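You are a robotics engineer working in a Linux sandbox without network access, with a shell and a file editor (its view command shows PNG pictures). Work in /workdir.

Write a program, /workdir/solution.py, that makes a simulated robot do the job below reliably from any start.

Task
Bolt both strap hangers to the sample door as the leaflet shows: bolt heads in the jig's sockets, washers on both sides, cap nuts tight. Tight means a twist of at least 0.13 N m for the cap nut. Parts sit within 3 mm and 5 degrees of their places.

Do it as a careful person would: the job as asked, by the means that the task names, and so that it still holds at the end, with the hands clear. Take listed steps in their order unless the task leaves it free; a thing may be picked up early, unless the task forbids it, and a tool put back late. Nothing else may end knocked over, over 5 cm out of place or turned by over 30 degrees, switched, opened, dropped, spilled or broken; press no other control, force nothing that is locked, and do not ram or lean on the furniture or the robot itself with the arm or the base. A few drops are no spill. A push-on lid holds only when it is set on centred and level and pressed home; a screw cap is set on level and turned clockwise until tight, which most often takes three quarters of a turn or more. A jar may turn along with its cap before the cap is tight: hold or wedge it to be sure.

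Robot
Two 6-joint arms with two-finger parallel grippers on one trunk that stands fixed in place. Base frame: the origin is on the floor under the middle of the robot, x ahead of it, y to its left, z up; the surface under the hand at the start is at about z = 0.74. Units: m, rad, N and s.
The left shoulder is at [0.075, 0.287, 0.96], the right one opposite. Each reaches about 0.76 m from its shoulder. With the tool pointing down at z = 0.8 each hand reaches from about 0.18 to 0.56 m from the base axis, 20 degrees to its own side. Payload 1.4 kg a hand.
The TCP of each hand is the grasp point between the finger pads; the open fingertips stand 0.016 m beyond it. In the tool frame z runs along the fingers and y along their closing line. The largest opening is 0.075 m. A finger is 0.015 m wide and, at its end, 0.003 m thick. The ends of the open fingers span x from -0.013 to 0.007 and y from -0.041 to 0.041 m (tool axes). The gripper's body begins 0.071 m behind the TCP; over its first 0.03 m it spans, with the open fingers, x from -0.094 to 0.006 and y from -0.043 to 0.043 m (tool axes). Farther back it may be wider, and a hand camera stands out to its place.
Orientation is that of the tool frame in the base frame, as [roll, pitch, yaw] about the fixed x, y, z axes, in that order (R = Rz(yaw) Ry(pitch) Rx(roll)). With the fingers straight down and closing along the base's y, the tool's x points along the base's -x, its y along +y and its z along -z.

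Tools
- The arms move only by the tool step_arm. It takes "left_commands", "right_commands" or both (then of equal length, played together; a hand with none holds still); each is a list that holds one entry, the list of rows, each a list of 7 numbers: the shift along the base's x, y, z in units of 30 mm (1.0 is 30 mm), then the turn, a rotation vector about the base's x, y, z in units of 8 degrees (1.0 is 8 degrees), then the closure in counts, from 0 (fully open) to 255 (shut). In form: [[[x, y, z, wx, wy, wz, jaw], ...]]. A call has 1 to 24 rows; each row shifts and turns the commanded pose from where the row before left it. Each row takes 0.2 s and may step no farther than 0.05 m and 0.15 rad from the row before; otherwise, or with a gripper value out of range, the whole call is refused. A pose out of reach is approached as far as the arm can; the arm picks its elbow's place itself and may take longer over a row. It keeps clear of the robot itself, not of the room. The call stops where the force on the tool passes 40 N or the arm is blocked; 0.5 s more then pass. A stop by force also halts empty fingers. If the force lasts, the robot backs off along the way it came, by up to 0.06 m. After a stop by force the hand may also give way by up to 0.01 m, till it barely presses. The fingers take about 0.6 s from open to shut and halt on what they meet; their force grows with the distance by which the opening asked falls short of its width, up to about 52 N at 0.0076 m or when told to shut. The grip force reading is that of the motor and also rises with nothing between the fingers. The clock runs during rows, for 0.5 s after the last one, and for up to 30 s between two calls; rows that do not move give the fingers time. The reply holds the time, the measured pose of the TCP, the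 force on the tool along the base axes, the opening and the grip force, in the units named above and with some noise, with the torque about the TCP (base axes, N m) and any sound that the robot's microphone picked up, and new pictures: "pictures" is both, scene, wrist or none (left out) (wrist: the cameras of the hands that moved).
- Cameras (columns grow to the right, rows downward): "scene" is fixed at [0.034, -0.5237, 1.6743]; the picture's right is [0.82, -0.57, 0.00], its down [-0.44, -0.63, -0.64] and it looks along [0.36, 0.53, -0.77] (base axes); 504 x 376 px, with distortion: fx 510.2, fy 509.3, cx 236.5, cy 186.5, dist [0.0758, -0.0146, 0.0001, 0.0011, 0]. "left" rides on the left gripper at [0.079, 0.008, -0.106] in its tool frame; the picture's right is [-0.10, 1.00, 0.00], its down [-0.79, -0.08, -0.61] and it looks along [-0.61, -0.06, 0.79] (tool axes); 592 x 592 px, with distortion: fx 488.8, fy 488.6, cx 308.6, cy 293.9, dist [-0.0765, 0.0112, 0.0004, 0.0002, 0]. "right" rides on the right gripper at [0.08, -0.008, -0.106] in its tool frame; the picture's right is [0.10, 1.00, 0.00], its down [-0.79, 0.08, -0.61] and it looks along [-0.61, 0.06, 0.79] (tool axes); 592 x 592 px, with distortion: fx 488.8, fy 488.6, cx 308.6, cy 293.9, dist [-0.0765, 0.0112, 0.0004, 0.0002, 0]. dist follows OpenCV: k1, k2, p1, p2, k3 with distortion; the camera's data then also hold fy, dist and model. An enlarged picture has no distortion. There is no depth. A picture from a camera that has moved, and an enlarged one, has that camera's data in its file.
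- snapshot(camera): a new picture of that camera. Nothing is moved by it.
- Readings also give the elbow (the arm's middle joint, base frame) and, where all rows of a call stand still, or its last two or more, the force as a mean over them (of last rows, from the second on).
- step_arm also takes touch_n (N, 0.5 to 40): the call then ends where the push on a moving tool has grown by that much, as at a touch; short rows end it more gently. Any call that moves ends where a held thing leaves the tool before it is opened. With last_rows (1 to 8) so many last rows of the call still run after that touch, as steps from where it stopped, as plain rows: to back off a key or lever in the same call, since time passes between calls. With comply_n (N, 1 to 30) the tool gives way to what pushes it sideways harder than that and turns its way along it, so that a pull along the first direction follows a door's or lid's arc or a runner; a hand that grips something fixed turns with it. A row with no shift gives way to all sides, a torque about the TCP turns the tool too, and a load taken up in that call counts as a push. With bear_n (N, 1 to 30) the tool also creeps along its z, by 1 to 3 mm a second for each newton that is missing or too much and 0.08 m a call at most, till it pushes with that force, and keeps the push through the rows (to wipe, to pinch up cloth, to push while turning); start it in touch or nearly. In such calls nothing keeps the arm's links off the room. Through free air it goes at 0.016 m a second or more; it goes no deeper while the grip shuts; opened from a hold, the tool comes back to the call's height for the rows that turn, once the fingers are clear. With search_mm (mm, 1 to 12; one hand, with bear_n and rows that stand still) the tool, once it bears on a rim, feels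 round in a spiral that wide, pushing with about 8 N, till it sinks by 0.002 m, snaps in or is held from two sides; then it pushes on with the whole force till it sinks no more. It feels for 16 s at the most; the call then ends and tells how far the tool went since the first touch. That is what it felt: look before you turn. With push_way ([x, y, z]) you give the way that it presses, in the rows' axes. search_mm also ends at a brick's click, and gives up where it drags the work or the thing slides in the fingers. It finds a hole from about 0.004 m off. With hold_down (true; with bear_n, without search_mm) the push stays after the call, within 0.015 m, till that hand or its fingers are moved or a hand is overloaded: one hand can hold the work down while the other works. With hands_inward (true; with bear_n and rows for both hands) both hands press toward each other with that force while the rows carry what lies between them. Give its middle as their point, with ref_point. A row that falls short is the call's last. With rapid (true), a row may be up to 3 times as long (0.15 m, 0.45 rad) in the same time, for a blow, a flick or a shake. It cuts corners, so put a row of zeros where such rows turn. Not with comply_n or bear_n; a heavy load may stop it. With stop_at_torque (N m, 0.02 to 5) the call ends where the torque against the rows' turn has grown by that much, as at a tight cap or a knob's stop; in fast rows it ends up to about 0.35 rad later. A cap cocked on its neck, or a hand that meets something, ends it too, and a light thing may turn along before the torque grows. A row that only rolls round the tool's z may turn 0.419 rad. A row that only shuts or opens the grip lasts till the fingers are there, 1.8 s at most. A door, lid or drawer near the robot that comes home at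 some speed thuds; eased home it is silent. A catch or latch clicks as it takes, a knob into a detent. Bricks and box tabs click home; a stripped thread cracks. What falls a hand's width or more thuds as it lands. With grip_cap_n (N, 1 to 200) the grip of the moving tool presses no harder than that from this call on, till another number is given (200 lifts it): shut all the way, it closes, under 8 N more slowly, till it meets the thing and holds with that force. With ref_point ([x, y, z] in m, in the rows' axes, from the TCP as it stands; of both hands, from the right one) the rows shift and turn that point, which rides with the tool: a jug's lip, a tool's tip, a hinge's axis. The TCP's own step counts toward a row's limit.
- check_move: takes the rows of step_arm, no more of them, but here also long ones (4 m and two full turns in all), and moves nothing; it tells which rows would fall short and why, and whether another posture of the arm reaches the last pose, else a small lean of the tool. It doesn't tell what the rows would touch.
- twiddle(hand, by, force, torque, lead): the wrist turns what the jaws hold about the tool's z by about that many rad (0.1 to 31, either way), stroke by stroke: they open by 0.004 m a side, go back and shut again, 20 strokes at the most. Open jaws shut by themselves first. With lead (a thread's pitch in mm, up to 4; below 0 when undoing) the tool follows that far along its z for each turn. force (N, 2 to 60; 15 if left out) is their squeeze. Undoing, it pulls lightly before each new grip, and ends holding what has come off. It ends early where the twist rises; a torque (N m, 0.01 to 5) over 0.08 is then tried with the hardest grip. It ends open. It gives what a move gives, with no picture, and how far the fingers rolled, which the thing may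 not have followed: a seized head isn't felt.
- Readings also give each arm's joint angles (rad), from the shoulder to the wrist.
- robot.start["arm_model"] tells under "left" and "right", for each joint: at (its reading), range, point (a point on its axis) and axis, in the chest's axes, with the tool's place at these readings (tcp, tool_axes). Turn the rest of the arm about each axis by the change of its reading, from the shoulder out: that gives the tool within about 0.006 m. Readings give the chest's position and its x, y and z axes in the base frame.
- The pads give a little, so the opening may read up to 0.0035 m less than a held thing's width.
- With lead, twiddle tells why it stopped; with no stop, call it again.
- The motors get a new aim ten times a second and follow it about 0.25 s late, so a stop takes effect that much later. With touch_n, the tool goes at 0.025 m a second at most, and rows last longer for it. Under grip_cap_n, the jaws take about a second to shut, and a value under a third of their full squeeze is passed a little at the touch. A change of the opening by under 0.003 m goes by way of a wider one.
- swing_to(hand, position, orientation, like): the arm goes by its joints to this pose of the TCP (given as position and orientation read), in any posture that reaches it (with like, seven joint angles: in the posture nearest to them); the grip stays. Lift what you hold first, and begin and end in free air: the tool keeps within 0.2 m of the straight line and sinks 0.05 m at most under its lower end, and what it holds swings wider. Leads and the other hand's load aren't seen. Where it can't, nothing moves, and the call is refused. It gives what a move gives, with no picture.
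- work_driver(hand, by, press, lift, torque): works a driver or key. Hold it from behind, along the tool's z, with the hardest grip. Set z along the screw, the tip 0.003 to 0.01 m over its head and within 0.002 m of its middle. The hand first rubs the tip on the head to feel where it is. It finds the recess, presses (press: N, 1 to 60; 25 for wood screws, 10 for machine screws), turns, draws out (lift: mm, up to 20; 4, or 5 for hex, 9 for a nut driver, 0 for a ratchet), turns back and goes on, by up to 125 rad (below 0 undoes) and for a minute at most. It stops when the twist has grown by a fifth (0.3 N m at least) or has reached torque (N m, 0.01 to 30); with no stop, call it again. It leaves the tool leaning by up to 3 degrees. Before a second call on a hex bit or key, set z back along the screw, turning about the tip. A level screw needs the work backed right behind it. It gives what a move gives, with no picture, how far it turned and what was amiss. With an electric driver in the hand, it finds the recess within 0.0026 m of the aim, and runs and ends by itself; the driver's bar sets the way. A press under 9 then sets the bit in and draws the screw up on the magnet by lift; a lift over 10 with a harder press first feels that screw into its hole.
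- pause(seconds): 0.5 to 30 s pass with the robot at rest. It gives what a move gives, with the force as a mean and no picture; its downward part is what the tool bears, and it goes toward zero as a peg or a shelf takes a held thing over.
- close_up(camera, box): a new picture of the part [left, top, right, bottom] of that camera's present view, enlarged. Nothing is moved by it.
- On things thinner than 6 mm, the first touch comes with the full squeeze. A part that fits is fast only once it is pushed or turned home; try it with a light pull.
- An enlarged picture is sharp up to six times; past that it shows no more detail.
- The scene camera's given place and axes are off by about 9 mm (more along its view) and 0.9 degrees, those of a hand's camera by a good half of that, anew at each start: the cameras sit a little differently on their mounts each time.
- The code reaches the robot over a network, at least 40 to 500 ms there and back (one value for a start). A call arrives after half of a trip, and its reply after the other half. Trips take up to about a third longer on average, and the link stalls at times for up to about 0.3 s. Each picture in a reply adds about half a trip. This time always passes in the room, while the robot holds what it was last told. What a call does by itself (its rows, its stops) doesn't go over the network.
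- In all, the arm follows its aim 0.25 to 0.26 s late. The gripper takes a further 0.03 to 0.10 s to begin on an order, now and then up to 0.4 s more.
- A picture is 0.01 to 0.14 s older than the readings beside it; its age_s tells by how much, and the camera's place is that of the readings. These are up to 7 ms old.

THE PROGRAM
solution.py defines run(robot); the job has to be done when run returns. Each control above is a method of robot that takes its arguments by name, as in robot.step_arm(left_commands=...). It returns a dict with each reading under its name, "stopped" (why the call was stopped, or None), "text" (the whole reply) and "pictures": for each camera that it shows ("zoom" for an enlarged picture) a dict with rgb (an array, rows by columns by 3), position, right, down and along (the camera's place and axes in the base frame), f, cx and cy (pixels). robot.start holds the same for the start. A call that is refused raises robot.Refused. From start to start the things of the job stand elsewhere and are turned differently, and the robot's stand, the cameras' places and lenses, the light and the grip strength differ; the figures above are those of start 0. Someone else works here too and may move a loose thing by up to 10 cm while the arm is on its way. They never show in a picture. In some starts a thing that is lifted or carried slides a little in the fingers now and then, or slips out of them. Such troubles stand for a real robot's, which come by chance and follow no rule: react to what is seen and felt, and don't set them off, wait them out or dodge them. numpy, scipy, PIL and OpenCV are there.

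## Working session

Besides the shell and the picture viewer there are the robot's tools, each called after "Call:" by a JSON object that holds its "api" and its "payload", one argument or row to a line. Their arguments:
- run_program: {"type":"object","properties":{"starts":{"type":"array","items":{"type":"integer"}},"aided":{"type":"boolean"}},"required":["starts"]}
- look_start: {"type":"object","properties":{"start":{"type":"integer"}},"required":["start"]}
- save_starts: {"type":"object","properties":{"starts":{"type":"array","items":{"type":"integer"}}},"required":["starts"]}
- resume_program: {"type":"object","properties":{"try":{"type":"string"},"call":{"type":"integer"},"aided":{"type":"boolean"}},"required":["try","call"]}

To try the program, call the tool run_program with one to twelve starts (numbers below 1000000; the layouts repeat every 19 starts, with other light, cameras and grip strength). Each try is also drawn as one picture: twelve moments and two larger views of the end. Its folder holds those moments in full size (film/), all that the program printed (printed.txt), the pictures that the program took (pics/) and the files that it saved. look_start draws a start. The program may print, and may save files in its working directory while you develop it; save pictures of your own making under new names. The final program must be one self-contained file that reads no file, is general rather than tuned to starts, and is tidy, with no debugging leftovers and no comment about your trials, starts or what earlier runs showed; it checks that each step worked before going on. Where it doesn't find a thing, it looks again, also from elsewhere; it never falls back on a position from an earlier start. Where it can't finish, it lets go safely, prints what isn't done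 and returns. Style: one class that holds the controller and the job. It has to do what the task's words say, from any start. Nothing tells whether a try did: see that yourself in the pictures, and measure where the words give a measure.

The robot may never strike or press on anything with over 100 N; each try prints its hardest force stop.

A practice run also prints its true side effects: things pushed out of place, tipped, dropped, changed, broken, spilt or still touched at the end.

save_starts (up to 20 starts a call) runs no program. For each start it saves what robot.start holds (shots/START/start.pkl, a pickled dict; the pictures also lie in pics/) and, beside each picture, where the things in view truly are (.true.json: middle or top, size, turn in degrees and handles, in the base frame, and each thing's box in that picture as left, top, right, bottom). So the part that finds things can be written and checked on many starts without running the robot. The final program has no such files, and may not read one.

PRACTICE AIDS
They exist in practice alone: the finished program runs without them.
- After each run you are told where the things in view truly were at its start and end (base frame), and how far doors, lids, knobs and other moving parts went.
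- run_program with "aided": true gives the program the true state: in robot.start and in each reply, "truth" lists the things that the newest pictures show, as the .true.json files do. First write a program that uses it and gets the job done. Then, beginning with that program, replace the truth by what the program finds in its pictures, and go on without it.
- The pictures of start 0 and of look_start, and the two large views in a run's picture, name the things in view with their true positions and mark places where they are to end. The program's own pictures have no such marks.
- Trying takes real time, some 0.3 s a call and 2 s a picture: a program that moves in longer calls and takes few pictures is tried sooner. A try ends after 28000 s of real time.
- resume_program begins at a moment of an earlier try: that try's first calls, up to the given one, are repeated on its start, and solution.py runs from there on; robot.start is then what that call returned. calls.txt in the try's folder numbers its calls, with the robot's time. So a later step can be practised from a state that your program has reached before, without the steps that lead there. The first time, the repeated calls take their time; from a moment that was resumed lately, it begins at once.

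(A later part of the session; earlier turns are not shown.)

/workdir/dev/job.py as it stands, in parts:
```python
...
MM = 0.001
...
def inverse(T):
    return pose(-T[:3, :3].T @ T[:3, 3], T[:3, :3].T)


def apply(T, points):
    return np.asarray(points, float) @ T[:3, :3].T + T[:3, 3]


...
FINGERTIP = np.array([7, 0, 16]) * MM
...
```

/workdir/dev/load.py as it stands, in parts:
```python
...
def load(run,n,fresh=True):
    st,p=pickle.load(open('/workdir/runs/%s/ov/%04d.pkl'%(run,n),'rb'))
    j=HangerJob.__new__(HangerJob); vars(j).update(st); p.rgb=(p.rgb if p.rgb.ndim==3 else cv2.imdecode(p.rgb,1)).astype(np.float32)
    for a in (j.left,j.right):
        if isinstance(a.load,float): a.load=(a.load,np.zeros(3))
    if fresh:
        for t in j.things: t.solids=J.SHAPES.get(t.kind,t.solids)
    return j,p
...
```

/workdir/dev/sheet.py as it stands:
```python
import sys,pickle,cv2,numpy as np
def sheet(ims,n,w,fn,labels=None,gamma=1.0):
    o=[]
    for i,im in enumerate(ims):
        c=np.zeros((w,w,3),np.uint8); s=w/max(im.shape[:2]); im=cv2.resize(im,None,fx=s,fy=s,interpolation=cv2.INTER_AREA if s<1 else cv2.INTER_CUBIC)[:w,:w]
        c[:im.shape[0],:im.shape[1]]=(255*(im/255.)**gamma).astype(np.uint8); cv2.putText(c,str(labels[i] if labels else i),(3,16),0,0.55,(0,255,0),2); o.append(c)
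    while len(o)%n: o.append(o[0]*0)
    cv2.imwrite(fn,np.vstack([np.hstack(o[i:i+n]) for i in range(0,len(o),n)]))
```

```bash
cd /workdir && ls runs/017_start40 && grep -n -E "STROKE|TIGHT|NUT|RESULT nut|pulled" runs/017_start40/log.txt | awk 'NR<=110' | cut -c1-210
```

```text
calls.txt
ck_end.pkl
ck_step0.pkl
ck_step1.pkl
ck_step2.pkl
ck_step3.pkl
ck_step4.pkl
ck_step5.pkl
film
film.png
log.txt
moves.pkl
ov
pics
printed.txt
solution.py
1002:749 1173s pulled [  0.74  -0.64  -0.94   0.47   0.43 -60.13]
1006:752 1178s NUT 0 (np.float64(34.260902813949606), np.True_) [-0.06 -0.1   9.6 ]
1009:753 1184s STROKE 0 -60.1 1.0 [-0.01, 0.0, -0.03] [-2.4, -0.7, 1.4] gap 16.5 None
1012:755 1191s STROKE 1 -60.0 2.0 [0.0, 0.02, -0.03] [-2.0, -1.2, -0.4] gap 16.5 None
1015:757 1199s STROKE 2 -59.7 3.0 [-0.09, 0.06, 0.03] [-0.3, 0.3, 1.4] gap 16.5 None
1018:759 1207s STROKE 3 -59.6 4.0 [0.02, -0.02, 0.1] [-6.5, -4.1, 0.6] gap 16.5 None
1021:761 1214s STROKE 4 -59.8 5.0 [-0.11, 0.06, 0.0] [3.9, 2.2, 0.0] gap 16.8 None
1024:763 1222s STROKE 5 -59.8 6.0 [-0.07, 0.1, -0.01] [4.0, 3.5, 0.6] gap 16.8 None
1027:766 1225s NUT 6 (np.float64(28.706802100573395), np.True_) [ 0.02 -0.15  7.96]
1030:767 1231s STROKE 6 -59.9 7.0 [-0.02, -0.09, 0.0] [-5.4, -3.6, 0.0] gap 16.5 None
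1033:769 1238s STROKE 7 -59.8 8.0 [-0.01, -0.01, 0.05] [-2.3, -2.2, 0.5] gap 16.8 None
1036:771 1245s STROKE 8 -59.9 9.0 [-0.06, -0.01, 0.03] [-1.8, -1.3, -0.3] gap 16.8 None
1039:773 1253s STROKE 9 -59.9 10.0 [0.0, 0.07, 0.03] [6.4, 2.3, 0.6] gap 16.8 None
1042:775 1261s STROKE 10 -59.5 11.0 [-0.07, 0.06, 0.04] [1.3, 0.9, 0.6] gap 16.8 None
1045:777 1269s STROKE 11 -59.8 12.0 [-0.12, 0.08, 0.02] [6.6, 4.7, 2.3] gap 16.5 None
1048:780 1272s NUT 12 (np.float64(27.919644743820648), np.True_) [-0.03 -0.21  6.34]
1051:781 1278s STROKE 12 -59.7 13.0 [-0.08, 0.02, 0.0] [2.3, 1.3, 0.8] gap 16.8 None
1054:783 1286s STROKE 13 -60.0 14.0 [-0.03, -0.07, -0.01] [-4.2, -2.5, -0.5] gap 16.8 None
1057:785 1292s STROKE 14 -59.7 15.0 [-0.03, -0.03, 0.0] [-4.6, -3.0, -0.4] gap 16.8 None
1060:787 1299s STROKE 15 -59.7 15.9 [-0.02, -0.05, 0.01] [-4.7, -3.1, 0.7] gap 16.8 None
1063:789 1307s STROKE 16 -59.8 16.9 [-0.05, 0.11, 0.04] [5.0, 3.3, 0.7] gap 16.8 None
1066:791 1315s STROKE 17 -59.5 17.9 [-0.03, -0.07, 0.05] [-7.1, -4.6, 0.0] gap 16.5 None
1069:794 1318s NUT 18 (np.float64(25.617949060119987), np.True_) [-0.07 -0.24  4.79]
1072:795 1323s STROKE 18 -59.7 18.9 [-0.01, 0.0, 0.06] [2.3, 1.5, -0.3] gap 16.8 None
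1075:797 1331s STROKE 19 -59.8 19.9 [-0.12, 0.14, 0.06] [3.6, 1.9, 1.9] gap 16.5 None
1078:799 1339s STROKE 20 -59.5 20.9 [-0.02, -0.03, 0.05] [-1.1, -0.5, -0.1] gap 16.8 None
1081:801 1346s STROKE 21 -59.8 21.9 [-0.01, -0.06, 0.01] [-4.6, -2.7, -0.4] gap 16.8 None
1084:803 1355s STROKE 22 -59.4 22.9 [-0.03, 0.0, 0.07] [-0.2, -1.1, -0.2] gap 16.8 None
1087:805 1361s STROKE 23 -60.0 23.9 [-0.14, 0.16, 0.04] [9.9, 5.9, 3.4] gap 16.8 None
1090:808 1365s NUT 24 (np.float64(26.102037285035152), False) [-0.1  -0.19  3.23]
1093:809 1370s STROKE 24 -59.5 24.9 [0.03, 0.03, 0.01] [-2.5, -1.6, -0.1] gap 16.8 None
1096:811 1378s STROKE 25 -59.7 25.9 [-0.06, 0.04, 0.06] [-1.6, -1.1, -0.2] gap 16.5 None
1099:813 1386s STROKE 26 -59.9 26.9 [-0.03, -0.02, 0.03] [-2.8, -1.4, 0.3] gap 16.8 None
1102:815 1393s STROKE 27 -59.2 27.9 [0.03, -0.1, 0.03] [-9.4, -6.2, 0.0] gap 16.8 None
1105:817 1401s STROKE 28 -59.6 28.9 [-0.05, 0.11, 0.07] [6.6, 3.1, 1.7] gap 16.5 None
1108:819 1408s STROKE 29 -59.5 29.9 [0.0, 0.0, 0.03] [-1.8, -0.9, -0.4] gap 16.8 None
1111:822 1412s NUT 30 (np.float64(22.9328756244918), False) [-0.01 -0.26  1.63]
1114:823 1418s STROKE 30 -59.3 30.9 [0.03, -0.05, 0.06] [-3.9, -3.7, -0.3] gap 16.8 None
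1117:825 1426s STROKE 31 -59.6 31.8 [0.0, -0.02, 0.03] [-5.3, -3.0, -0.3] gap 16.8 None
1120:827 1433s STROKE 32 -59.5 32.8 [0.02, -0.01, 0.03] [-4.3, -3.6, 0.3] gap 16.8 None
1123:829 1442s STROKE 33 -58.8 33.8 [-0.07, -0.02, 0.11] [-0.5, -1.2, 0.3] gap 16.5 None
1126:831 1446s STROKE 34 -8.8 34.0 [0.09, -0.03, -0.36] [-10.9, -3.1, -0.4] gap 16.8 stopped in row 4 (right hand): the torque grew by the amount asked; the commanded pose is now the measured one
1128:832 1448s STROKE 35 -2.3 34.0 [0.17, 0.04, -0.26] [-11.3, -3.7, 0.3] gap 16.8 stopped in row 4 (right hand): the torque grew by the amount asked; the commanded pose is now the measured one
1130:833 1449s STROKE 36 -3.3 34.1 [0.12, 0.03, -0.27] [-7.3, -3.1, 0.2] gap 16.8 stopped in row 4 (right hand): the torque grew by the amount asked; the commanded pose is now the measured one
1132:834 1451s STROKE 37 -5.8 34.2 [-0.01, -0.05, -0.57] [-9.1, -2.0, -0.1] gap 16.8 stopped in row 4 (right hand): the torque grew by the amount asked; the commanded pose is now the measured one
1134:835 1452s STROKE 38 -3.5 34.2 [0.17, 0.15, 0.03] [0.0, -0.6, -0.3] gap 17.1 stopped in row 5 (right hand): the torque grew by the amount asked; the commanded pose is now the measured one
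1138:838 1456s TIGHT 3 turned 0.5 lag [-1. -6.  3. 16. 21. 55.] wrench [-3.5  -0.54  0.78  0.2  -0.54 -0.65] [-0.07, 0.04, 0.37] gap 16.8 33.6 None
1140:839 1458s TIGHT 6 turned -2.6 lag [ 2. -3. -4. 22. 30. 57.] wrench [ 1.37  2.39  1.43 -0.58  0.72 -0.71] [0.04, -0.1, 0.35] gap 17.1 34.8 None
1142:840 1459s TIGHT 9 turned -5.2 lag [ 5. -4. -2. 21. 35. 63.] wrench [ 0.21  2.43  1.29 -0.55  0.43 -0.84] [-0.05, 0.08, 0.4] gap 17.4 35.5 None
1148:846 1463s RESULT nut (np.float64(21.011863802004324), np.True_) [0.01 0.02 1.14]
1199:885 1526s pulled [  0.25  -0.05  -0.75   0.11  -0.07 -59.68]
1203:888 1531s NUT 0 (np.float64(11.290026506494177), np.True_) [ 0.   -0.12  9.49]
1206:889 1536s STROKE 0 -61.0 1.0 [-0.08, 0.16, 0.01] [8.9, 5.6, 3.0] gap 16.5 None
1209:891 1543s STROKE 1 -60.1 2.0 [0.02, -0.06, 0.03] [-8.5, -4.5, -0.6] gap 16.8 None
1212:893 1550s STROKE 2 -59.9 3.0 [0.08, -0.07, 0.02] [-7.1, -4.4, 0.8] gap 16.5 None
1215:895 1558s STROKE 3 -59.8 4.0 [0.12, -0.01, 0.05] [-1.8, 0.2, -0.7] gap 16.8 None
1218:897 1565s STROKE 4 -59.8 5.0 [0.09, -0.04, 0.01] [-7.0, -3.3, 0.2] gap 16.5 None
1221:899 1573s STROKE 5 -59.9 6.0 [0.03, -0.06, 0.06] [-4.2, -1.9, -0.2] gap 16.5 None
1224:902 1576s NUT 6 (np.float64(16.009002733612263), np.True_) [-0.1  -0.1   7.55]
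1227:903 1582s STROKE 6 -60.0 7.0 [0.01, -0.04, -0.01] [-2.2, -1.4, 0.2] gap 16.8 None
1230:905 1590s STROKE 7 -59.9 8.0 [0.0, -0.03, 0.03] [-3.6, -1.9, -1.7] gap 16.5 None
1233:907 1598s STROKE 8 -60.3 9.0 [0.08, -0.1, 0.01] [-4.6, -2.6, -0.3] gap 16.8 None
1236:909 1606s STROKE 9 -59.7 10.0 [0.07, -0.02, -0.03] [-3.4, -2.3, 0.3] gap 16.8 None
1239:911 1613s STROKE 10 -59.6 11.0 [0.01, -0.03, -0.05] [0.1, 0.8, 0.0] gap 16.8 None
1242:913 1620s STROKE 11 -59.8 12.0 [0.09, -0.06, 0.03] [-8.3, -3.9, 0.8] gap 16.8 None
1245:916 1623s NUT 12 (np.float64(14.46376864981688), np.True_) [-0.06 -0.06  5.9 ]
1248:917 1630s STROKE 12 -59.8 13.0 [-0.02, 0.13, -0.01] [4.1, 1.9, 1.2] gap 16.5 None
1251:919 1637s STROKE 13 -60.0 14.0 [-0.03, 0.06, -0.01] [5.2, 3.9, 1.3] gap 16.5 None
1254:921 1645s STROKE 14 -59.6 15.0 [0.05, -0.05, 0.03] [-0.6, 0.4, 0.2] gap 16.5 None
1257:923 1652s STROKE 15 -59.8 16.0 [0.06, -0.09, 0.02] [-7.7, -4.5, 0.0] gap 16.8 None
1260:925 1660s STROKE 16 -60.0 17.0 [0.01, 0.02, -0.02] [1.8, 1.1, -0.9] gap 16.5 None
1263:927 1666s STROKE 17 -59.6 18.0 [0.01, -0.01, 0.02] [-2.2, -1.4, 0.5] gap 16.5 None
1266:930 1670s NUT 18 (np.float64(15.698100019293904), np.True_) [-0.09 -0.06  4.34]
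1269:931 1674s STROKE 18 -59.5 19.0 [0.05, -0.04, 0.05] [-8.0, -4.0, 0.2] gap 16.8 None
1272:933 1682s STROKE 19 -60.6 20.0 [0.0, 0.08, 0.0] [5.7, 4.2, 1.2] gap 16.5 None
1275:935 1689s STROKE 20 -59.4 21.0 [0.01, -0.1, 0.05] [-7.3, -4.8, -0.4] gap 16.5 None
1278:937 1697s STROKE 21 -59.9 22.0 [0.09, -0.06, 0.03] [-4.1, -2.2, -0.5] gap 16.5 None
1281:939 1704s STROKE 22 -59.8 23.0 [-0.01, 0.06, 0.1] [4.8, 2.6, 0.7] gap 16.5 None
1284:941 1712s STROKE 23 -60.0 24.0 [0.04, 0.05, -0.04] [2.5, 0.3, 1.1] gap 16.5 None
1287:944 1716s NUT 24 (np.float64(16.45098012183846), np.True_) [-0.06 -0.08  2.82]
1290:945 1721s STROKE 24 -59.6 25.0 [0.01, -0.02, 0.05] [-2.6, -2.0, 0.5] gap 16.5 None
1293:947 1728s STROKE 25 -60.3 26.0 [0.01, -0.02, -0.02] [-1.6, -1.2, 0.1] gap 16.5 None
1296:949 1736s STROKE 26 -59.6 27.0 [0.1, -0.06, 0.06] [-6.7, -3.6, 0.5] gap 16.5 None
1299:951 1743s STROKE 27 -60.1 28.0 [0.06, 0.01, 0.03] [-1.3, 0.3, 0.5] gap 16.5 None
1302:953 1750s STROKE 28 -59.8 29.0 [0.0, 0.01, 0.01] [1.3, 0.7, 0.3] gap 16.5 None
1305:955 1757s STROKE 29 -60.0 30.0 [0.04, -0.05, -0.01] [-1.8, -1.4, -0.2] gap 16.5 None
1308:958 1760s NUT 30 (np.float64(16.415032396691146), np.True_) [-0.04 -0.09  1.23]
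1311:959 1765s STROKE 30 -59.7 31.0 [0.01, -0.03, 0.06] [-2.2, -1.8, 0.1] gap 16.5 None
1314:961 1772s STROKE 31 -60.3 32.0 [0.02, -0.07, -0.01] [-4.7, -2.4, -0.5] gap 16.5 None
1317:963 1779s STROKE 32 -59.4 32.9 [0.04, -0.02, 0.06] [-1.4, -0.7, 0.1] gap 16.5 None
1320:965 1787s STROKE 33 -59.6 33.9 [-0.09, 0.0, 0.07] [-1.1, -1.5, 0.2] gap 16.5 None
1323:967 1792s STROKE 34 -14.6 34.2 [0.01, -0.03, -0.14] [-2.0, -0.8, 0.1] gap 16.5 stopped in row 4 (right hand): the torque grew by the amount asked; the commanded pose is now the measured one
1325:968 1794s STROKE 35 -3.9 34.2 [0.03, -0.07, -0.26] [-5.2, -2.6, 0.2] gap 16.5 stopped in row 4 (right hand): the torque grew by the amount asked; the commanded pose is now the measured one
1327:969 1795s STROKE 36 -4.5 34.3 [0.05, -0.1, -0.08] [-3.0, -0.7, 0.4] gap 16.8 stopped in row 5 (right hand): the torque grew by the amount asked; the commanded pose is now the measured one
1329:970 1797s STROKE 37 -1.1 34.3 [0.05, -0.09, -0.06] [-0.7, 0.1, 1.6] gap 16.8 stopped in row 4 (right hand): the torque grew by the amount asked; the commanded pose is now the measured one
1331:971 1798s STROKE 38 -1.2 34.4 [0.13, -0.05, -0.07] [-0.6, 0.3, 0.2] gap 16.8 stopped in row 4 (right hand): the torque grew by the amount asked; the commanded pose is now the measured one
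1335:974 1802s TIGHT 3 turned 0.4 lag [-2.  8.  5. -3.  4. 56.] wrench [-0.93  0.36 -1.59  0.18 -0.24 -0.56] [-0.11, -0.05, 0.24] gap 16.8 34.4 None
1337:975 1803s TIGHT 6 turned -2.2 lag [-1.  8.  5. -1. 14. 64.] wrench [-1.13  0.67 -1.53  0.06 -0.29 -0.68] [-0.08, 0.07, 0.4] gap 16.8 34.3 None
1339:976 1805s TIGHT 9 turned -4.7 lag [ 1.  8.  5. -0. 23. 76.] wrench [-1.58  1.12 -1.54 -0.06 -0.39 -0.83] [-0.1, 0.08, 0.53] gap 16.8 35.2 None
1345:982 1809s RESULT nut (np.float64(15.696255717940662), np.True_) [-0.07 -0.16  0.5 ]
1408:1030 1892s pulled [  0.58   0.5   -0.72   0.3   -0.   -59.51]
1412:1033 1897s NUT 0 (np.float64(29.626525039743022), np.True_) [0.16 0.15 9.77]
1415:1034 1902s STROKE 0 -61.4 1.0 [0.0, 0.08, 0.0] [-1.2, 0.2, 0.4] gap 16.8 None
1418:1036 1909s STROKE 1 -60.1 2.0 [0.0, 0.0, 0.02] [-1.3, 0.0, -0.4] gap 16.5 None
1421:1038 1916s STROKE 2 -59.6 3.0 [0.01, -0.02, 0.1] [-2.4, 0.4, 0.2] gap 16.5 None
1424:1040 1922s STROKE 3 -60.0 4.0 [0.01, 0.05, 0.05] [-0.8, -0.1, 0.3] gap 16.5 None
1427:1042 1929s STROKE 4 -59.4 5.0 [0.07, -0.02, 0.05] [-2.0, 0.6, 0.5] gap 16.5 None
1430:1044 1936s STROKE 5 -59.9 6.0 [-0.01, -0.04, 0.03] [-1.1, 0.3, -0.1] gap 16.8 None
1433:1047 1939s NUT 6 (np.float64(29.645486064105306), np.True_) [0.54 0.07 7.67]
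1436:1048 1944s STROKE 6 -59.6 7.0 [0.05, -0.04, 0.05] [-6.4, 2.2, 0.6] gap 16.5 None
```

```bash
cd /workdir && cat dev/ed.py && cat dev/ov.py && cat dev/load.py && cat dev/lg.sh && wc -l dev/mock.py && nproc && free -g
```

```text
def sub(f,a,b,n=1):
    s=open(f).read(); assert a in s,(f,a); open(f,'w').write(s.replace(a,b) if n==0 else s.replace(a,b,n))
def method(f,name,text):
    """replace method/function `name` (up to the next def/decorator/section comment at the same indent)"""
    import re
    s=open(f).read(); m=re.search(r'^( *)(@staticmethod\n *)?def %s\('%name,s,re.M); assert m,name
    ind=m.group(1); e=re.compile(r'^(%s|)(def |@|# ---|class |[A-Z_]+ = )'%ind,re.M).search(s,m.end())
    end=e.start() if e else len(s); old=s[m.start():end]; tail=old[len(old.rstrip('\n')):]
    open(f,'w').write(s[:m.start()]+(text.strip('\n')+tail if text else '')+s[end:])
a='/workdir/src/a_geo.py'; b='/workdir/src/b_model.py'; c='/workdir/src/c_control.py'; d='/workdir/src/d_job.py'
import sys,glob,cv2; sys.path.insert(0,'/workdir/dev')
from sheet import sheet
# ov.py dir n w numbers...   (dir:number allowed)
d=sys.argv[1]; n=int(sys.argv[2]); w=int(sys.argv[3]); ims=[]; lab=[]
for a in sys.argv[4:]:
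    if ':' in a:
        st,a=a.split(':'); d=d.split('_start')[0]+'_start'+st
    if '-' in a:
        lo,hi=map(int,a.split('-')); fs=[f for f in sorted(glob.glob(d+'/ov/*.jpg')) if lo<=int(f[-8:-4])<=hi]
    else: fs=['%s/ov/%04d.jpg'%(d,int(a))]
    ims+=[cv2.imread(f) for f in fs]; lab+=[d.split('start')[-1]+':'+f[-8:-4] for f in fs]
sheet(ims,n,w,'/workdir/tmp/a.png',lab)
import sys,glob; sys.path.insert(0,'/workdir/dev')
from job import *
import job as J
from sheet import sheet
def load(run,n,fresh=True):
    st,p=pickle.load(open('/workdir/runs/%s/ov/%04d.pkl'%(run,n),'rb'))
    j=HangerJob.__new__(HangerJob); vars(j).update(st); p.rgb=(p.rgb if p.rgb.ndim==3 else cv2.imdecode(p.rgb,1)).astype(np.float32)
    for a in (j.left,j.right):
        if isinstance(a.load,float): a.load=(a.load,np.zeros(3))
    if fresh:
        for t in j.things: t.solids=J.SHAPES.get(t.kind,t.solids)
    return j,p
def show(j,p,things,s=1.5):
    m=outline(p,j.scene(p.camera,things))
    if not len(m.owner): return overlay(p,[],s)
    o,st=edge_candidates(p,m,4)
    return overlay(p,[(m,((np.abs(o)<np.maximum(1.5,0.2*m.scale)[:,None])&(st>.3)).any(1))],s)
def crop(j,p,im,point,half,s):
    u=project(p,apply(inverse(j.where(p.camera)),point))
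    if p.camera.holder: u=p.size-1-u
    return cv2.getRectSubPix(np.ascontiguousarray(im),(2*half,2*half),tuple(((u+.5)*s-.5).round()))
#!/bin/bash
# lg.sh run lo hi
awk -v a=$2 -v b=$3 '$1>=a && $1<=b' /workdir/runs/$1/log.txt | sed 's/np.float64//g; s/np.True_/T/g; s/np.False_/F/g; s/\(\.[0-9][0-9]\)[0-9]\{5,\}/\1/g; s/  */ /g; s/miss mrad \[[^]]*\]//' | cut -c1-${4:-150}
60 dev/mock.py
2
               total        used        free      shared  buff/cache   available
Mem:               3           0           3           0           0           3
Swap:              0           0           0
```

```bash
cd /workdir && python - <<'P'
import re,glob
for f in sorted(glob.glob('runs/017_start*/log.txt')):
    print(f)
    cur=[]
    for l in open(f):
        m=re.search(r'TIGHT (\d+) turned (\S+) lag \[(.*?)\] wrench \[(.*?)\] \[(.*?)\] gap (\S+) (\S+)',l)
        if m:
            w=[float(x) for x in m.group(4).split()]; t=[float(x) for x in m.group(5).split(',')]
            if m.group(1)=='3' and cur: print('   ',' '.join(cur[:22])); cur=[]
            if m.group(1)=='3': cur.append('#'+l.split()[0]+' F'+m.group(7))
            cur.append('%s:%.2f/%.2f/%s'%(m.group(2).split('.')[0],-w[5],t[2],m.group(6)))
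    if cur: print('   ',' '.join(cur[:22]))
P
```

```text
runs/017_start38/log.txt
    #851 F31.0 1:2.68/0.27/18.0
runs/017_start39/log.txt
    #813 F50.8 0:0.65/0.28/16.8 -1:0.96/0.45/16.8 -4:0.97/0.40/16.8 -7:1.01/0.47/16.8 -9:1.11/0.56/16.8 -12:1.13/0.57/16.8 -15:1.26/0.65/16.8 -18:1.49/0.71/16.8 -21:1.74/0.55/16.8
    #953 F26.8 0:0.58/0.26/16.8 -2:0.70/0.38/17.2 -5:0.69/0.30/17.6 -8:0.67/0.28/17.6 -11:0.67/0.37/17.6 -14:0.69/0.30/18.0 -17:0.75/0.29/18.0 -20:0.78/0.35/18.0 -24:0.89/0.27/18.0
    #1377 F46.3 -1:0.45/0.11/21.6 -3:0.47/0.18/21.6 -6:0.59/0.27/21.6 -9:0.73/0.32/21.6 -12:0.63/0.25/21.6 -15:0.59/0.30/22.0 -18:0.64/0.31/22.0 -22:0.35/0.12/18.4 -25:0.42/0.11/18.4
    #1544 F27.4 -0:0.68/0.20/17.2 -3:0.86/0.26/17.2
runs/017_start40/log.txt
    #838 F33.6 0:0.65/0.37/16.8 -2:0.71/0.35/17.1 -5:0.84/0.40/17.4
    #974 F34.4 0:0.56/0.24/16.8 -2:0.68/0.40/16.8 -4:0.83/0.53/16.8
    #1119 F32.6 0:0.72/0.34/16.8 -2:0.84/0.37/17.1
    #1251 F56.4 1:0.81/0.33/16.8 -1:1.08/0.54/16.8 -4:1.09/0.51/16.8 -7:1.13/0.53/16.8 -9:1.17/0.53/16.8 -12:1.33/0.65/16.8 -15:1.21/0.60/16.8 -18:1.47/0.75/17.1 -22:1.30/0.55/17.4
runs/017_start41/log.txt
    #925 F30.1 0:0.63/0.20/17.2 -4:0.37/-0.01/16.0
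runs/017_start42/log.txt
runs/017_start43/log.txt
    #699 F49.9 1:0.63/0.31/16.9 -1:0.84/0.35/16.9 -4:0.95/0.42/16.9 -6:1.04/0.50/16.9 -9:1.11/0.41/16.9 -12:1.26/0.53/16.9 -15:1.42/0.59/16.9 -17:1.55/0.66/16.9 -20:1.88/0.67/17.2
    #839 F25.2 0:0.57/0.23/16.9 -2:0.61/0.24/17.2 -5:0.61/0.35/17.2 -8:0.65/0.31/17.7 -11:0.66/0.32/17.7 -15:0.64/0.26/17.7 -18:0.69/0.28/18.2 -21:0.65/0.25/18.2 -23:0.70/0.32/18.2
runs/017_start49/log.txt
    #919 F29.9 0:0.77/0.10/16.4 -2:0.99/0.21/16.4
    #1053 F49.8 2:0.90/0.49/16.9
    #1186 F50.2 0:0.66/0.33/16.4 -1:0.79/0.44/16.4 -4:0.89/0.49/16.4 -7:0.94/0.46/16.4 -10:1.03/0.54/16.4 -12:1.19/0.63/16.4 -15:1.33/0.74/16.4 -18:1.32/0.65/16.9 -21:1.47/0.70/17.2
    #1325 F41.7 0:0.67/0.36/16.9 -2:0.74/0.42/16.9 -5:0.87/0.49/16.9
runs/017_start50/log.txt
    #960 F34.4 0:0.78/0.34/17.1 -2:0.85/0.37/17.1
    #1096 F54.9 0:0.70/0.38/16.7 -1:0.83/0.56/16.7 -4:0.92/0.60/16.7 -7:1.00/0.60/16.7 -10:1.04/0.64/16.7 -12:1.12/0.68/16.7 -15:1.16/0.77/16.7 -18:1.34/0.80/16.7 -21:1.29/0.72/17.3
    #1245 F32.9 0:0.53/0.32/16.7 -2:0.70/0.38/17.1 -5:0.71/0.41/17.1 -8:0.75/0.40/17.5 -11:0.82/0.48/17.5
    #1378 F32.5 1:0.94/0.34/16.7
```

```bash
cd /workdir && python - <<'P'
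import re,glob
for f in sorted(glob.glob('runs/017_start*/log.txt')):
    st=int(f.split('start')[1].split('/')[0]); print(f); i=-1
    cur=[]
    for l in open(f):
        m=re.search(r'STROKE (\d+) (\S+) (\S+) \[(.*?)\] \[(.*?)\] gap (\S+) (\S+)',l)
        if m:
            n=int(m.group(1)); t=[float(x) for x in m.group(4).split(',')]
            if n==0:
                if cur: print('   ',' '.join(cur[:12]))
                cur=['#'+l.split()[0]]
            if m.group(7)!='None' or n>=33 or abs(float(m.group(6))-16.7)>0.6:
                cur.append('%d:%s/%.2f/%s%s'%(n,m.group(2),t[2],m.group(6),'S' if m.group(7)!='None' else ''))
    if cur: print('   ',' '.join(cur[:12]))
P
```

```text
runs/017_start38/log.txt
    #765 33:-59.0/0.09/16.8 34:-41.1/-0.04/17.1S 35:-3.9/0.02/17.4S 36:-2.9/-0.12/17.7S 37:-2.3/-0.09/18.0S 38:-1.4/-0.12/18.3S
    #896 33:-59.9/0.06/16.5 34:-13.7/-0.11/16.8S 35:-4.3/-0.03/17.1S 36:-7.8/-0.10/17.4S 37:-9.2/-0.05/11.7S
    #1039 33:-59.6/0.08/16.8 34:-22.9/-0.06/16.8S 35:-5.2/-0.17/16.8S 36:-10.6/-0.08/11.7S
    #1195 33:-59.5/0.12/16.8 34:-7.4/-0.15/16.8S 35:-3.5/-0.11/16.8S 36:-18.0/-0.07/13.2S
runs/017_start39/log.txt
    #728 33:-59.3/0.13/16.8 34:-8.6/-0.40/16.8S 35:-4.2/-0.15/16.4S 36:-4.6/-0.13/16.8S 37:-1.8/-0.09/16.8S 38:-2.4/-0.11/16.8S
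    #868 33:-59.9/0.10/16.8 34:-7.4/-0.32/16.8S 35:-9.3/-0.02/16.8S 36:-1.3/0.01/17.2S 37:-1.5/-0.04/17.2S 38:-1.5/-0.05/17.2S
    #1254 28:-59.7/0.01/21.6 33:-59.6/0.04/21.6 34:-59.8/0.04/21.6 35:-59.7/0.06/21.6 36:-60.3/-0.02/21.6 37:-59.6/-0.02/21.6 38:-59.5/0.05/21.6 39:-59.9/0.02/21.6 40:-59.9/0.05/21.6 41:-59.8/0.01/21.6 42:-60.1/0.07/21.6
    #1433 24:-60.1/0.06/22.0 27:-60.2/0.04/22.0 29:-60.4/0.02/22.0 33:-60.5/0.02/22.0 34:-59.8/0.03/22.0 35:-59.9/0.04/22.0 36:-59.9/0.04/16.8 37:-60.6/0.01/22.0 38:-59.7/0.08/22.0 39:-59.6/0.02/16.8 40:-60.4/0.08/21.6
runs/017_start40/log.txt
    #753 33:-58.8/0.11/16.5 34:-8.8/-0.36/16.8S 35:-2.3/-0.26/16.8S 36:-3.3/-0.27/16.8S 37:-5.8/-0.57/16.8S 38:-3.5/0.03/17.1S
    #889 33:-59.6/0.07/16.5 34:-14.6/-0.14/16.5S 35:-3.9/-0.26/16.5S 36:-4.5/-0.08/16.8S 37:-1.1/-0.06/16.8S 38:-1.2/-0.07/16.8S
    #1034 33:-59.1/0.08/16.5 34:-11.0/-0.24/16.5S 35:-3.2/-0.26/16.5S 36:-4.0/0.04/17.1S 37:-1.6/0.04/17.1S 38:-1.6/0.00/17.1S
    #1166 33:-59.1/0.06/16.5 34:-11.9/-0.33/16.5S 35:-4.1/-0.24/16.5S 36:-5.3/-0.10/16.8S 37:-1.4/-0.01/16.8S 38:-1.8/-0.10/17.1S
runs/017_start41/log.txt
    #840 33:-59.1/0.11/16.7 34:-6.8/-0.39/16.7S 35:-4.1/-0.01/16.7S 36:-3.6/-0.09/16.7S 37:-6.0/-0.13/17.2S 38:-7.7/-0.17/17.2S
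    #966 33:-59.6/0.08/16.7 34:-20.1/-0.06/17.1S 35:-9.1/-0.12/17.1S 36:-14.9/-0.36/19.0S 37:-76.4/0.02/13.0
runs/017_start42/log.txt
    #746 33:-59.4/0.17/16.7 34:-13.7/-0.05/16.9S 35:-4.1/-0.13/16.9S 36:-21.6/-0.13/16.0S 37:-20.1/-0.01/13.0
runs/017_start43/log.txt
    #614 33:-59.0/0.08/16.6 34:-11.5/-0.10/16.9S 35:-1.7/-0.01/17.2S 36:-1.5/0.04/17.2S 37:-2.3/0.06/17.7S 38:-0.3/0.03/17.4S
    #754 33:-59.6/0.12/16.6 34:-9.0/-0.33/16.6S 35:-3.9/-0.31/16.6S 36:-3.3/-0.12/16.9S 37:-2.8/-0.05/17.2S 38:-0.2/-0.02/17.2S
runs/017_start49/log.txt
    #816 33:-59.3/0.05/16.6 34:-59.3/0.07/16.6 35:-59.2/0.01/16.4 36:-59.4/-0.02/16.6 37:-59.7/-0.06/16.6 38:-59.2/0.06/16.6 39:-59.2/0.05/16.6 40:-59.3/0.03/16.4 41:-59.4/0.06/16.4 42:-59.3/0.04/16.4 43:-21.3/-0.33/16.4S
    #968 33:-59.4/0.11/16.6 34:-14.1/-0.24/16.9S 35:-6.0/-0.21/16.9S 36:-3.3/-0.01/17.2S 37:-0.7/-0.16/16.6S 38:-3.7/0.00/17.2S
    #1102 33:-58.5/-0.07/16.9S 34:-7.5/-0.36/16.6S 35:-3.2/-0.35/16.6S 36:-3.4/-0.27/16.6S 37:-3.5/-0.03/16.9S
    #1240 33:-59.2/0.10/16.6 34:-9.0/-0.37/16.6S 35:-3.3/-0.26/16.6S 36:-4.1/-0.27/16.6S 37:-3.2/0.07/16.9S 38:-0.1/0.01/16.9S
runs/017_start50/log.txt
    #875 33:-59.2/0.14/16.6 34:-12.1/-0.45/16.6S 35:-4.1/-0.13/16.6S 36:-4.9/0.10/17.1S 37:-1.3/0.04/17.1S 38:-2.0/-0.10/17.1S
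    #1011 33:-59.7/0.07/16.6 34:-5.8/-0.27/16.7S 35:-4.0/-0.35/16.7S 36:-3.9/-0.33/16.7S 37:-6.6/-0.35/16.7S 38:-3.0/0.02/16.7S
    #1160 33:-58.7/0.16/16.6 34:-10.7/-0.36/16.7S 35:-3.0/-0.38/16.7S 36:-3.0/-0.17/16.7S 37:-2.4/-0.02/16.7S 38:-0.5/0.02/16.7S
    #1293 33:-59.3/0.06/16.6 34:-8.1/-0.35/16.7S 35:-3.6/-0.34/16.7S 36:-5.0/-0.32/16.7S 37:-4.1/0.00/16.7S 38:-1.2/0.07/16.7S
```

```bash
cd /workdir && for s in 38 39 40 41 42 43 49 50; do echo == $s; awk '/PICK.*hanger/{print; f=1} f&&/in hand/{print; f=0} /SETBACK|GAVE|FETCH|LAID/{print}' runs/017_start$s/log.txt | sed 's/  */ /g' | cut -c1-120; done
```

```text
== 38
327 490s FETCH [702.91 334.39 761.9 ] 1 7 -5.0 1.5035204977099996
350 535s LAID [ 3.01 -4.91 0.12 0.05 0.04 5.96]
350 535s PICK left hanger [516.28 302.54 762. ] 70 15
363 554s in hand [48.84 -0.39 4.01] tilt 1.4
375 582s PICK right hanger [289.62 -2.57 762.01] 55 39
384 597s in hand [ 38.32 0.1 -13.02] tilt 0.8
435 663s SETBACK the right arm was stopped: it fell short
477 716s FETCH [787.89 335.86 761.88] 1 6 -1.0 0.821049740464421
500 763s LAID [ 1.75 -4.85 0.11 0.04 0.01 5.71]
500 763s PICK left hanger [519.05 300.59 762. ] 70 33
509 779s in hand [40.72 -0.2 -9.6 ] tilt 0.7
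977 1727s SETBACK a nut is not on its bolt
985 1740s GAVE UP a nut lies out of reach
1119 2069s SETBACK a nut is not on its bolt
1127 2083s GAVE UP a nut lies out of reach
1275 2432s SETBACK a nut is not on its bolt
1288 2455s SETBACK a nut is not where it was
1378 2583s SETBACK a nut can't be lined up
1378 2583s GAVE UP a nut could not be fitted
== 39
317 455s FETCH [673.53 346.88 761.95] -4 8 -5.0 1.670672432302098
340 500s LAID [ 3.42 -4.01 0.05 0.03 0.02 5.65]
340 500s PICK left hanger [512.11 306.68 762. ] 63 15
351 517s in hand [47.08 0.08 1.65] tilt 0.4
362 543s PICK right hanger [282.8 -4.93 762. ] 56 36
376 562s in hand [ 39.25 -0.17 -11.02] tilt 0.6
428 630s SETBACK a hanger does not go down on its bolts
455 663s FETCH [758.59 341.08 761.9 ] -4 7 -5.0 1.0904277162718408
477 708s LAID [ 2.66 -2.77 0.07 0.04 0.03 4.74]
477 708s PICK left hanger [512.49 307.05 762. ] 64 30
488 725s in hand [43.08 0.06 -7.15] tilt 0.3
1050 1820s SETBACK a nut can't be lined up
1122 1916s SETBACK a nut can't be lined up
== 40
326 505s FETCH [714.21 370.5 761.88] 3 10 -5.0 1.4569137570787212
349 551s LAID [ 3.84 -2.52 0.1 0.04 0.03 5.42]
349 551s PICK left hanger [516.75 305.16 762. ] 68 15
366 577s in hand [47.76 -0.28 4.31] tilt 2.0
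378 607s PICK right hanger [285.42 -10.41 762. ] 55 36
393 630s in hand [ 40.52 0.08 -11.87] tilt 0.7
430 681s FETCH [798.94 375.58 762.01] 3 9 6.0 0.8218534882116376
452 730s LAID [ 3.37 0.47 -0.01 0.08 0.02 3.1 ]
452 730s PICK left hanger [526.5 303.01 762. ] 67 30
466 753s in hand [43.26 -0.05 -7.1 ] tilt 0.4
619 978s SETBACK a washer is not in the hand
985 1820s SETBACK a nut is not where it was
== 41
322 538s FETCH [683.24 348.51 761.89] 7 9 -5.0 1.7056554070928414
343 584s LAID [-1.89 -1.05 0.07 0.06 0.09 5.07]
343 584s PICK left hanger [514.61 304.53 761.98] 73 15
354 604s in hand [47.16 0.27 2.46] tilt 0.1
365 633s PICK right hanger [286.41 -3.29 762.01] 56 39
377 653s in hand [ 39.1 -0.23 -13.08] tilt 0.9
409 703s FETCH [767.98 357.93 761.93] 7 8 -5.0 1.1395213502964052
413 719s SETBACK a hanger is not where it was
420 734s FETCH [789.02 309.64 761.81] 8 8 -5.0 1.045984955006616
441 779s LAID [ 4.49 -3.79 -0.24 0.15 0.18 6.5 ]
441 779s PICK left hanger [522.3 301.12 762. ] 76 30
451 798s in hand [42.46 -0.47 -8.39] tilt 0.5
522 906s SETBACK a washer does not show in its place
532 930s SETBACK a washer is not where it was
545 967s SETBACK a washer is not where it was
545 967s GAVE UP a washer could not be fitted
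576 1018s SETBACK a washer does not show in its place
586 1041s SETBACK a washer is not where it was
603 1090s SETBACK a washer is not where it was
603 1090s GAVE UP a washer could not be fitted
798 1390s SETBACK a nut can't be lined up
1048 2060s SETBACK a nut is not on its bolt
1139 2208s SETBACK a nut can't be lined up
1211 2321s SETBACK a nut can't be lined up
1211 2321s GAVE UP a nut could not be fitted
== 42
318 556s FETCH [706.28 337.31 761.93] 11 11 -5.0 1.603560055692259
339 604s LAID [ 3.46 -2.74 0.05 0.07 0.09 5.41]
339 604s PICK left hanger [521.38 302.11 762. ] 75 15
351 624s in hand [47.23 0.16 3.79] tilt 0.4
362 653s PICK right hanger [274.39 -4.52 762. ] 55 36
371 670s in hand [ 40.37 0.4 -11.74] tilt 0.8
419 737s FETCH [790.08 353.88 761.79] 12 12 -5.0 0.9539789825530737
435 768s SETBACK the left arm was stopped: stopped in row 10 (left hand): the held thing left the tool; the commanded po
443 787s FETCH [820.87 363.79 762.73] 29 28 -1.0 0.8408084316538679
464 834s LAID [ 8.34 -2.78 -0.04 -0.06 0.13 8.81]
464 834s PICK left hanger [529.77 300.78 762. ] 78 30
477 858s in hand [43.31 -0.08 -7.29] tilt 0.7
610 1078s SETBACK a washer is not where it was
827 1575s SETBACK a nut is not on its bolt
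925 1740s SETBACK a nut can't be lined up
997 1855s SETBACK a nut can't be lined up
997 1855s GAVE UP a nut could not be fitted
== 43
317 450s FETCH [699.69 350.96 761.95] -2 9 -5.0 1.5531618745454787
338 490s LAID [ 2.59 -3.51 0.09 0.06 0.06 5.4 ]
338 490s PICK left hanger [512.71 306.09 762. ] 65 15
347 505s in hand [47.29 0.01 2.16] tilt 0.4
360 534s PICK right hanger [281.63 -1.16 762. ] 57 39
369 548s in hand [ 37.71 0.11 -13.3 ] tilt 1.0
420 611s SETBACK a hanger does not go down on its bolts
451 647s FETCH [784.45 347.43 761.86] -2 7 -5.0 0.8767689236286479
473 691s LAID [ 2.28 -5.84 0.11 0.06 0.06 5.87]
473 691s PICK left hanger [513.1 303.25 762. ] 66 30
482 706s SETBACK a hanger does not show in the hand
492 724s SETBACK a hanger does not show in the hand
499 733s SETBACK a hanger does not show in the hand
499 733s GAVE UP a hanger could not be fitted
515 762s in hand [ 4.61 0.1 14.05] tilt 0.4
== 49
348 614s FETCH [694.13 367.32 761.95] -17 8 -5.0 1.4890768437742887
370 664s LAID [ 4.43 -4.52 0.05 0.06 0.04 6.36]
370 664s PICK left hanger [505.52 313.68 761.99] 51 15
382 686s in hand [47.35 0.15 2.28] tilt 0.1
396 720s PICK right hanger [291.76 -7.04 762. ] 55 39
405 738s in hand [ 38.78 0.27 -14.12] tilt 3.5
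430 780s FETCH [776.01 343.2 761.91] -17 7 -5.0 0.8471544879765027
454 836s LAID [13.92 -6.45 0.06 0. 0.01 10.7 ]
454 836s PICK left hanger [515.79 310.82 761.99] 57 33
466 857s in hand [42.96 -0.13 -8.57] tilt 0.2
580 1036s SETBACK a washer can't be lined up
586 1042s SETBACK the right arm was stopped: it fell short
590 1050s SETBACK the right arm was stopped: it fell short
590 1050s GAVE UP a washer could not be fitted
622 1113s SETBACK a washer does not show in its place
636 1147s SETBACK a washer is not where it was
649 1181s SETBACK a washer is not where it was
649 1181s GAVE UP a washer could not be fitted
== 50
331 584s FETCH [750.55 342.54 761.83] 23 23 -5.0 1.3914043753943919
354 637s LAID [ 1.26 -0.84 0.12 0.04 0.07 4.46]
354 637s PICK left hanger [519.32 303.95 762. ] 74 15
366 660s in hand [48. 0.01 2.55] tilt 0.1
378 690s PICK right hanger [285.63 -6.35 762.01] 55 36
390 712s in hand [ 40.18 -0.29 -12.1 ] tilt 1.0
437 784s FETCH [830.35 375.16 761.86] 23 23 6.0 0.6755029097964899
460 838s LAID [ 5.9 -1.84 0.12 0.08 0.1 7.71]
460 838s PICK left hanger [534.15 299.19 762. ] 77 33
471 860s in hand [41.54 0.27 -9.43] tilt 0.4
827 1445s SETBACK a nut can't be lined up
```

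```bash
cd /workdir && dev/lg.sh 017_start43 473 484 170; dev/lg.sh 017_start50 466 471 170; python - <<'P'
import sys; sys.path.insert(0,'dev')
from load import *
import glob,re
for s in (38,39,40,41,42,43,49,50):
    L=open('runs/017_start%d/log.txt'%s).read().split('\n'); out=[]
    for i,l in enumerate(L):
        if 'PICK' in l and 'hanger' in l:
            k=next(k for k in range(i,len(L)) if 'set_jaws' in L[k])
            n=int(L[k].split()[0])+1
            try:
                j,p=load('017_start%d'%s,n)
            except Exception as e: continue
            a=p.camera.holder; h=a.held
            c=apply(inverse(h.pose),FINGERTIP)/MM
            out.append('%s z%.1f x%.1f F%s'%(l.split()[-1],c[2],c[0],L[k].split()[-1]))
    print(s,out)
P
```

```text
473 691s LAID [ 2.28 -5.84 0.11 0.06 0.06 5.87]
473 691s PICK left hanger [513.1 303.25 762. ] 66 30
473 691s pic 473 left f489 finger:0.76 table:0.68 hanger:0.79[-5.9,-0.2,-0.4] hanger:0.81[-23.5,,4.7,,4.7] hanger:0.78[,-1.2,-12.5,-13.8] hanger:0.41(no) hanger:0.80[-16.
474 698s move left 19  mm [-2.11 0.26 -2.09]
475 698s pic 475 left f489 finger:0.88 table:0.00(no) hanger:0.77[-0.1,0.5,1.8]
476 700s move left 5  mm [-1.15 0.34 -3.12]
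477 700s trim 0 [ 0.5 0.9 1.8 0.1 -0.2 -0.1] -> [ 0.5 0.9 1.8 0.1 -0.2 -0.1]
477 700s pic 477 left f489 finger:0.87 table:0.00(no) hanger:0.78[0.4,0.4,1.,]
478 702s lower [ 0.3 7.9 1.8 0.5 -1.9 -1.2] gap 48.6 grip 0.1
478 702s lower 5.2 got 3.9
478 702s trim 0 [-0.4 0.5 -1.2 -0. 0.1 -0.2] -> [-0.4 0.5 -1.2 -0. 0.1 -0.2]
479 704s set_jaws [-1. -0. -1.9 3.3 -0.1 1.5] gap 31.7 grip 50.2
480 704s pic 480 left f489 finger:0.87 table:0.00(no) hanger:0.75[-0.3,-0.,-0.1]
481 706s move left 8  mm [-0.55 0.3 -1.67]
482 706s SETBACK a hanger does not show in the hand
482 706s pic 482 left f489 finger:0.86 table:0.00(no) hanger:0.04(no) hanger:0.03(no) hanger:0.13(no) hanger:0.17(no)
483 710s move left 11  mm [-0.51 -0.07 -1.46]
484 710s swing left [-15.06 -6.75 -27.23 -37.2 88.93 -12.97] None
466 851s trim 0 [-0.6 -0.1 -2. 0.2 0.2 -0.5] -> [-0.6 -0.1 -2. 0.2 0.2 -0.5]
466 851s pic 466 left f489 finger:0.89 table:0.00(no) hanger:0.75[,0.2,-0.3,-0.,]
467 854s lower [ 0.4 19.8 -0.8 0.7 0.1 0.3] gap 48.1 grip 0.1
467 854s lower 9.0 got 9.1
467 854s trim 0 [-0.2 -0.1 0.1 0.1 -0.1 -0.5] -> [-0.2 -0.1 0.1 0.1 -0.1 -0.5]
468 856s set_jaws [-0.7 0.4 -1.5 0.3 0.1 -0.1] gap 31.7 grip 54.0
469 856s pic 469 left f489 finger:0.88 table:0.00(no) hanger:0.79[-0.2,0.2,0.2]
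470 860s move left 8  mm [0.69 0.01 0.28]
471 860s in hand [41.54 0.27 -9.43] tilt 0.4
471 860s pic 471 left f489 finger:0.89 table:0.00(no) hanger:0.78[-0.,,0.1,0.1]
38 ['15 z-0.9 x43.5 F50.5', '39 z-3.1 x42.2 F51.1', '33 z-3.6 x42.5 F51.4']
39 ['15 z-3.7 x42.4 F50.6', '36 z-3.3 x41.8 F49.7', '30 z-2.4 x43.0 F49.5']
40 ['15 z-0.6 x42.9 F54.8', '36 z-2.4 x43.7 F55.2', '30 z-2.0 x43.3 F54.4']
41 ['15 z-3.1 x43.0 F56.4', '39 z-2.1 x42.7 F55.7', '30 z-3.7 x43.1 F56.3']
42 ['15 z-2.0 x42.4 F53.0', '36 z-3.4 x43.2 F53.7', '30 z-1.9 x43.0 F53.2']
43 ['15 z-3.8 x42.7 F49.3', '39 z-3.3 x42.2 F49.4', '30 z-0.9 x42.8 F50.2']
49 ['15 z-2.9 x42.9 F49.2', '39 z-1.0 x44.0 F49.0', '33 z-1.6 x43.6 F48.8']
50 ['15 z-2.1 x43.6 F54.8', '36 z-3.1 x43.0 F54.6', '33 z-2.5 x43.1 F54.0']
```

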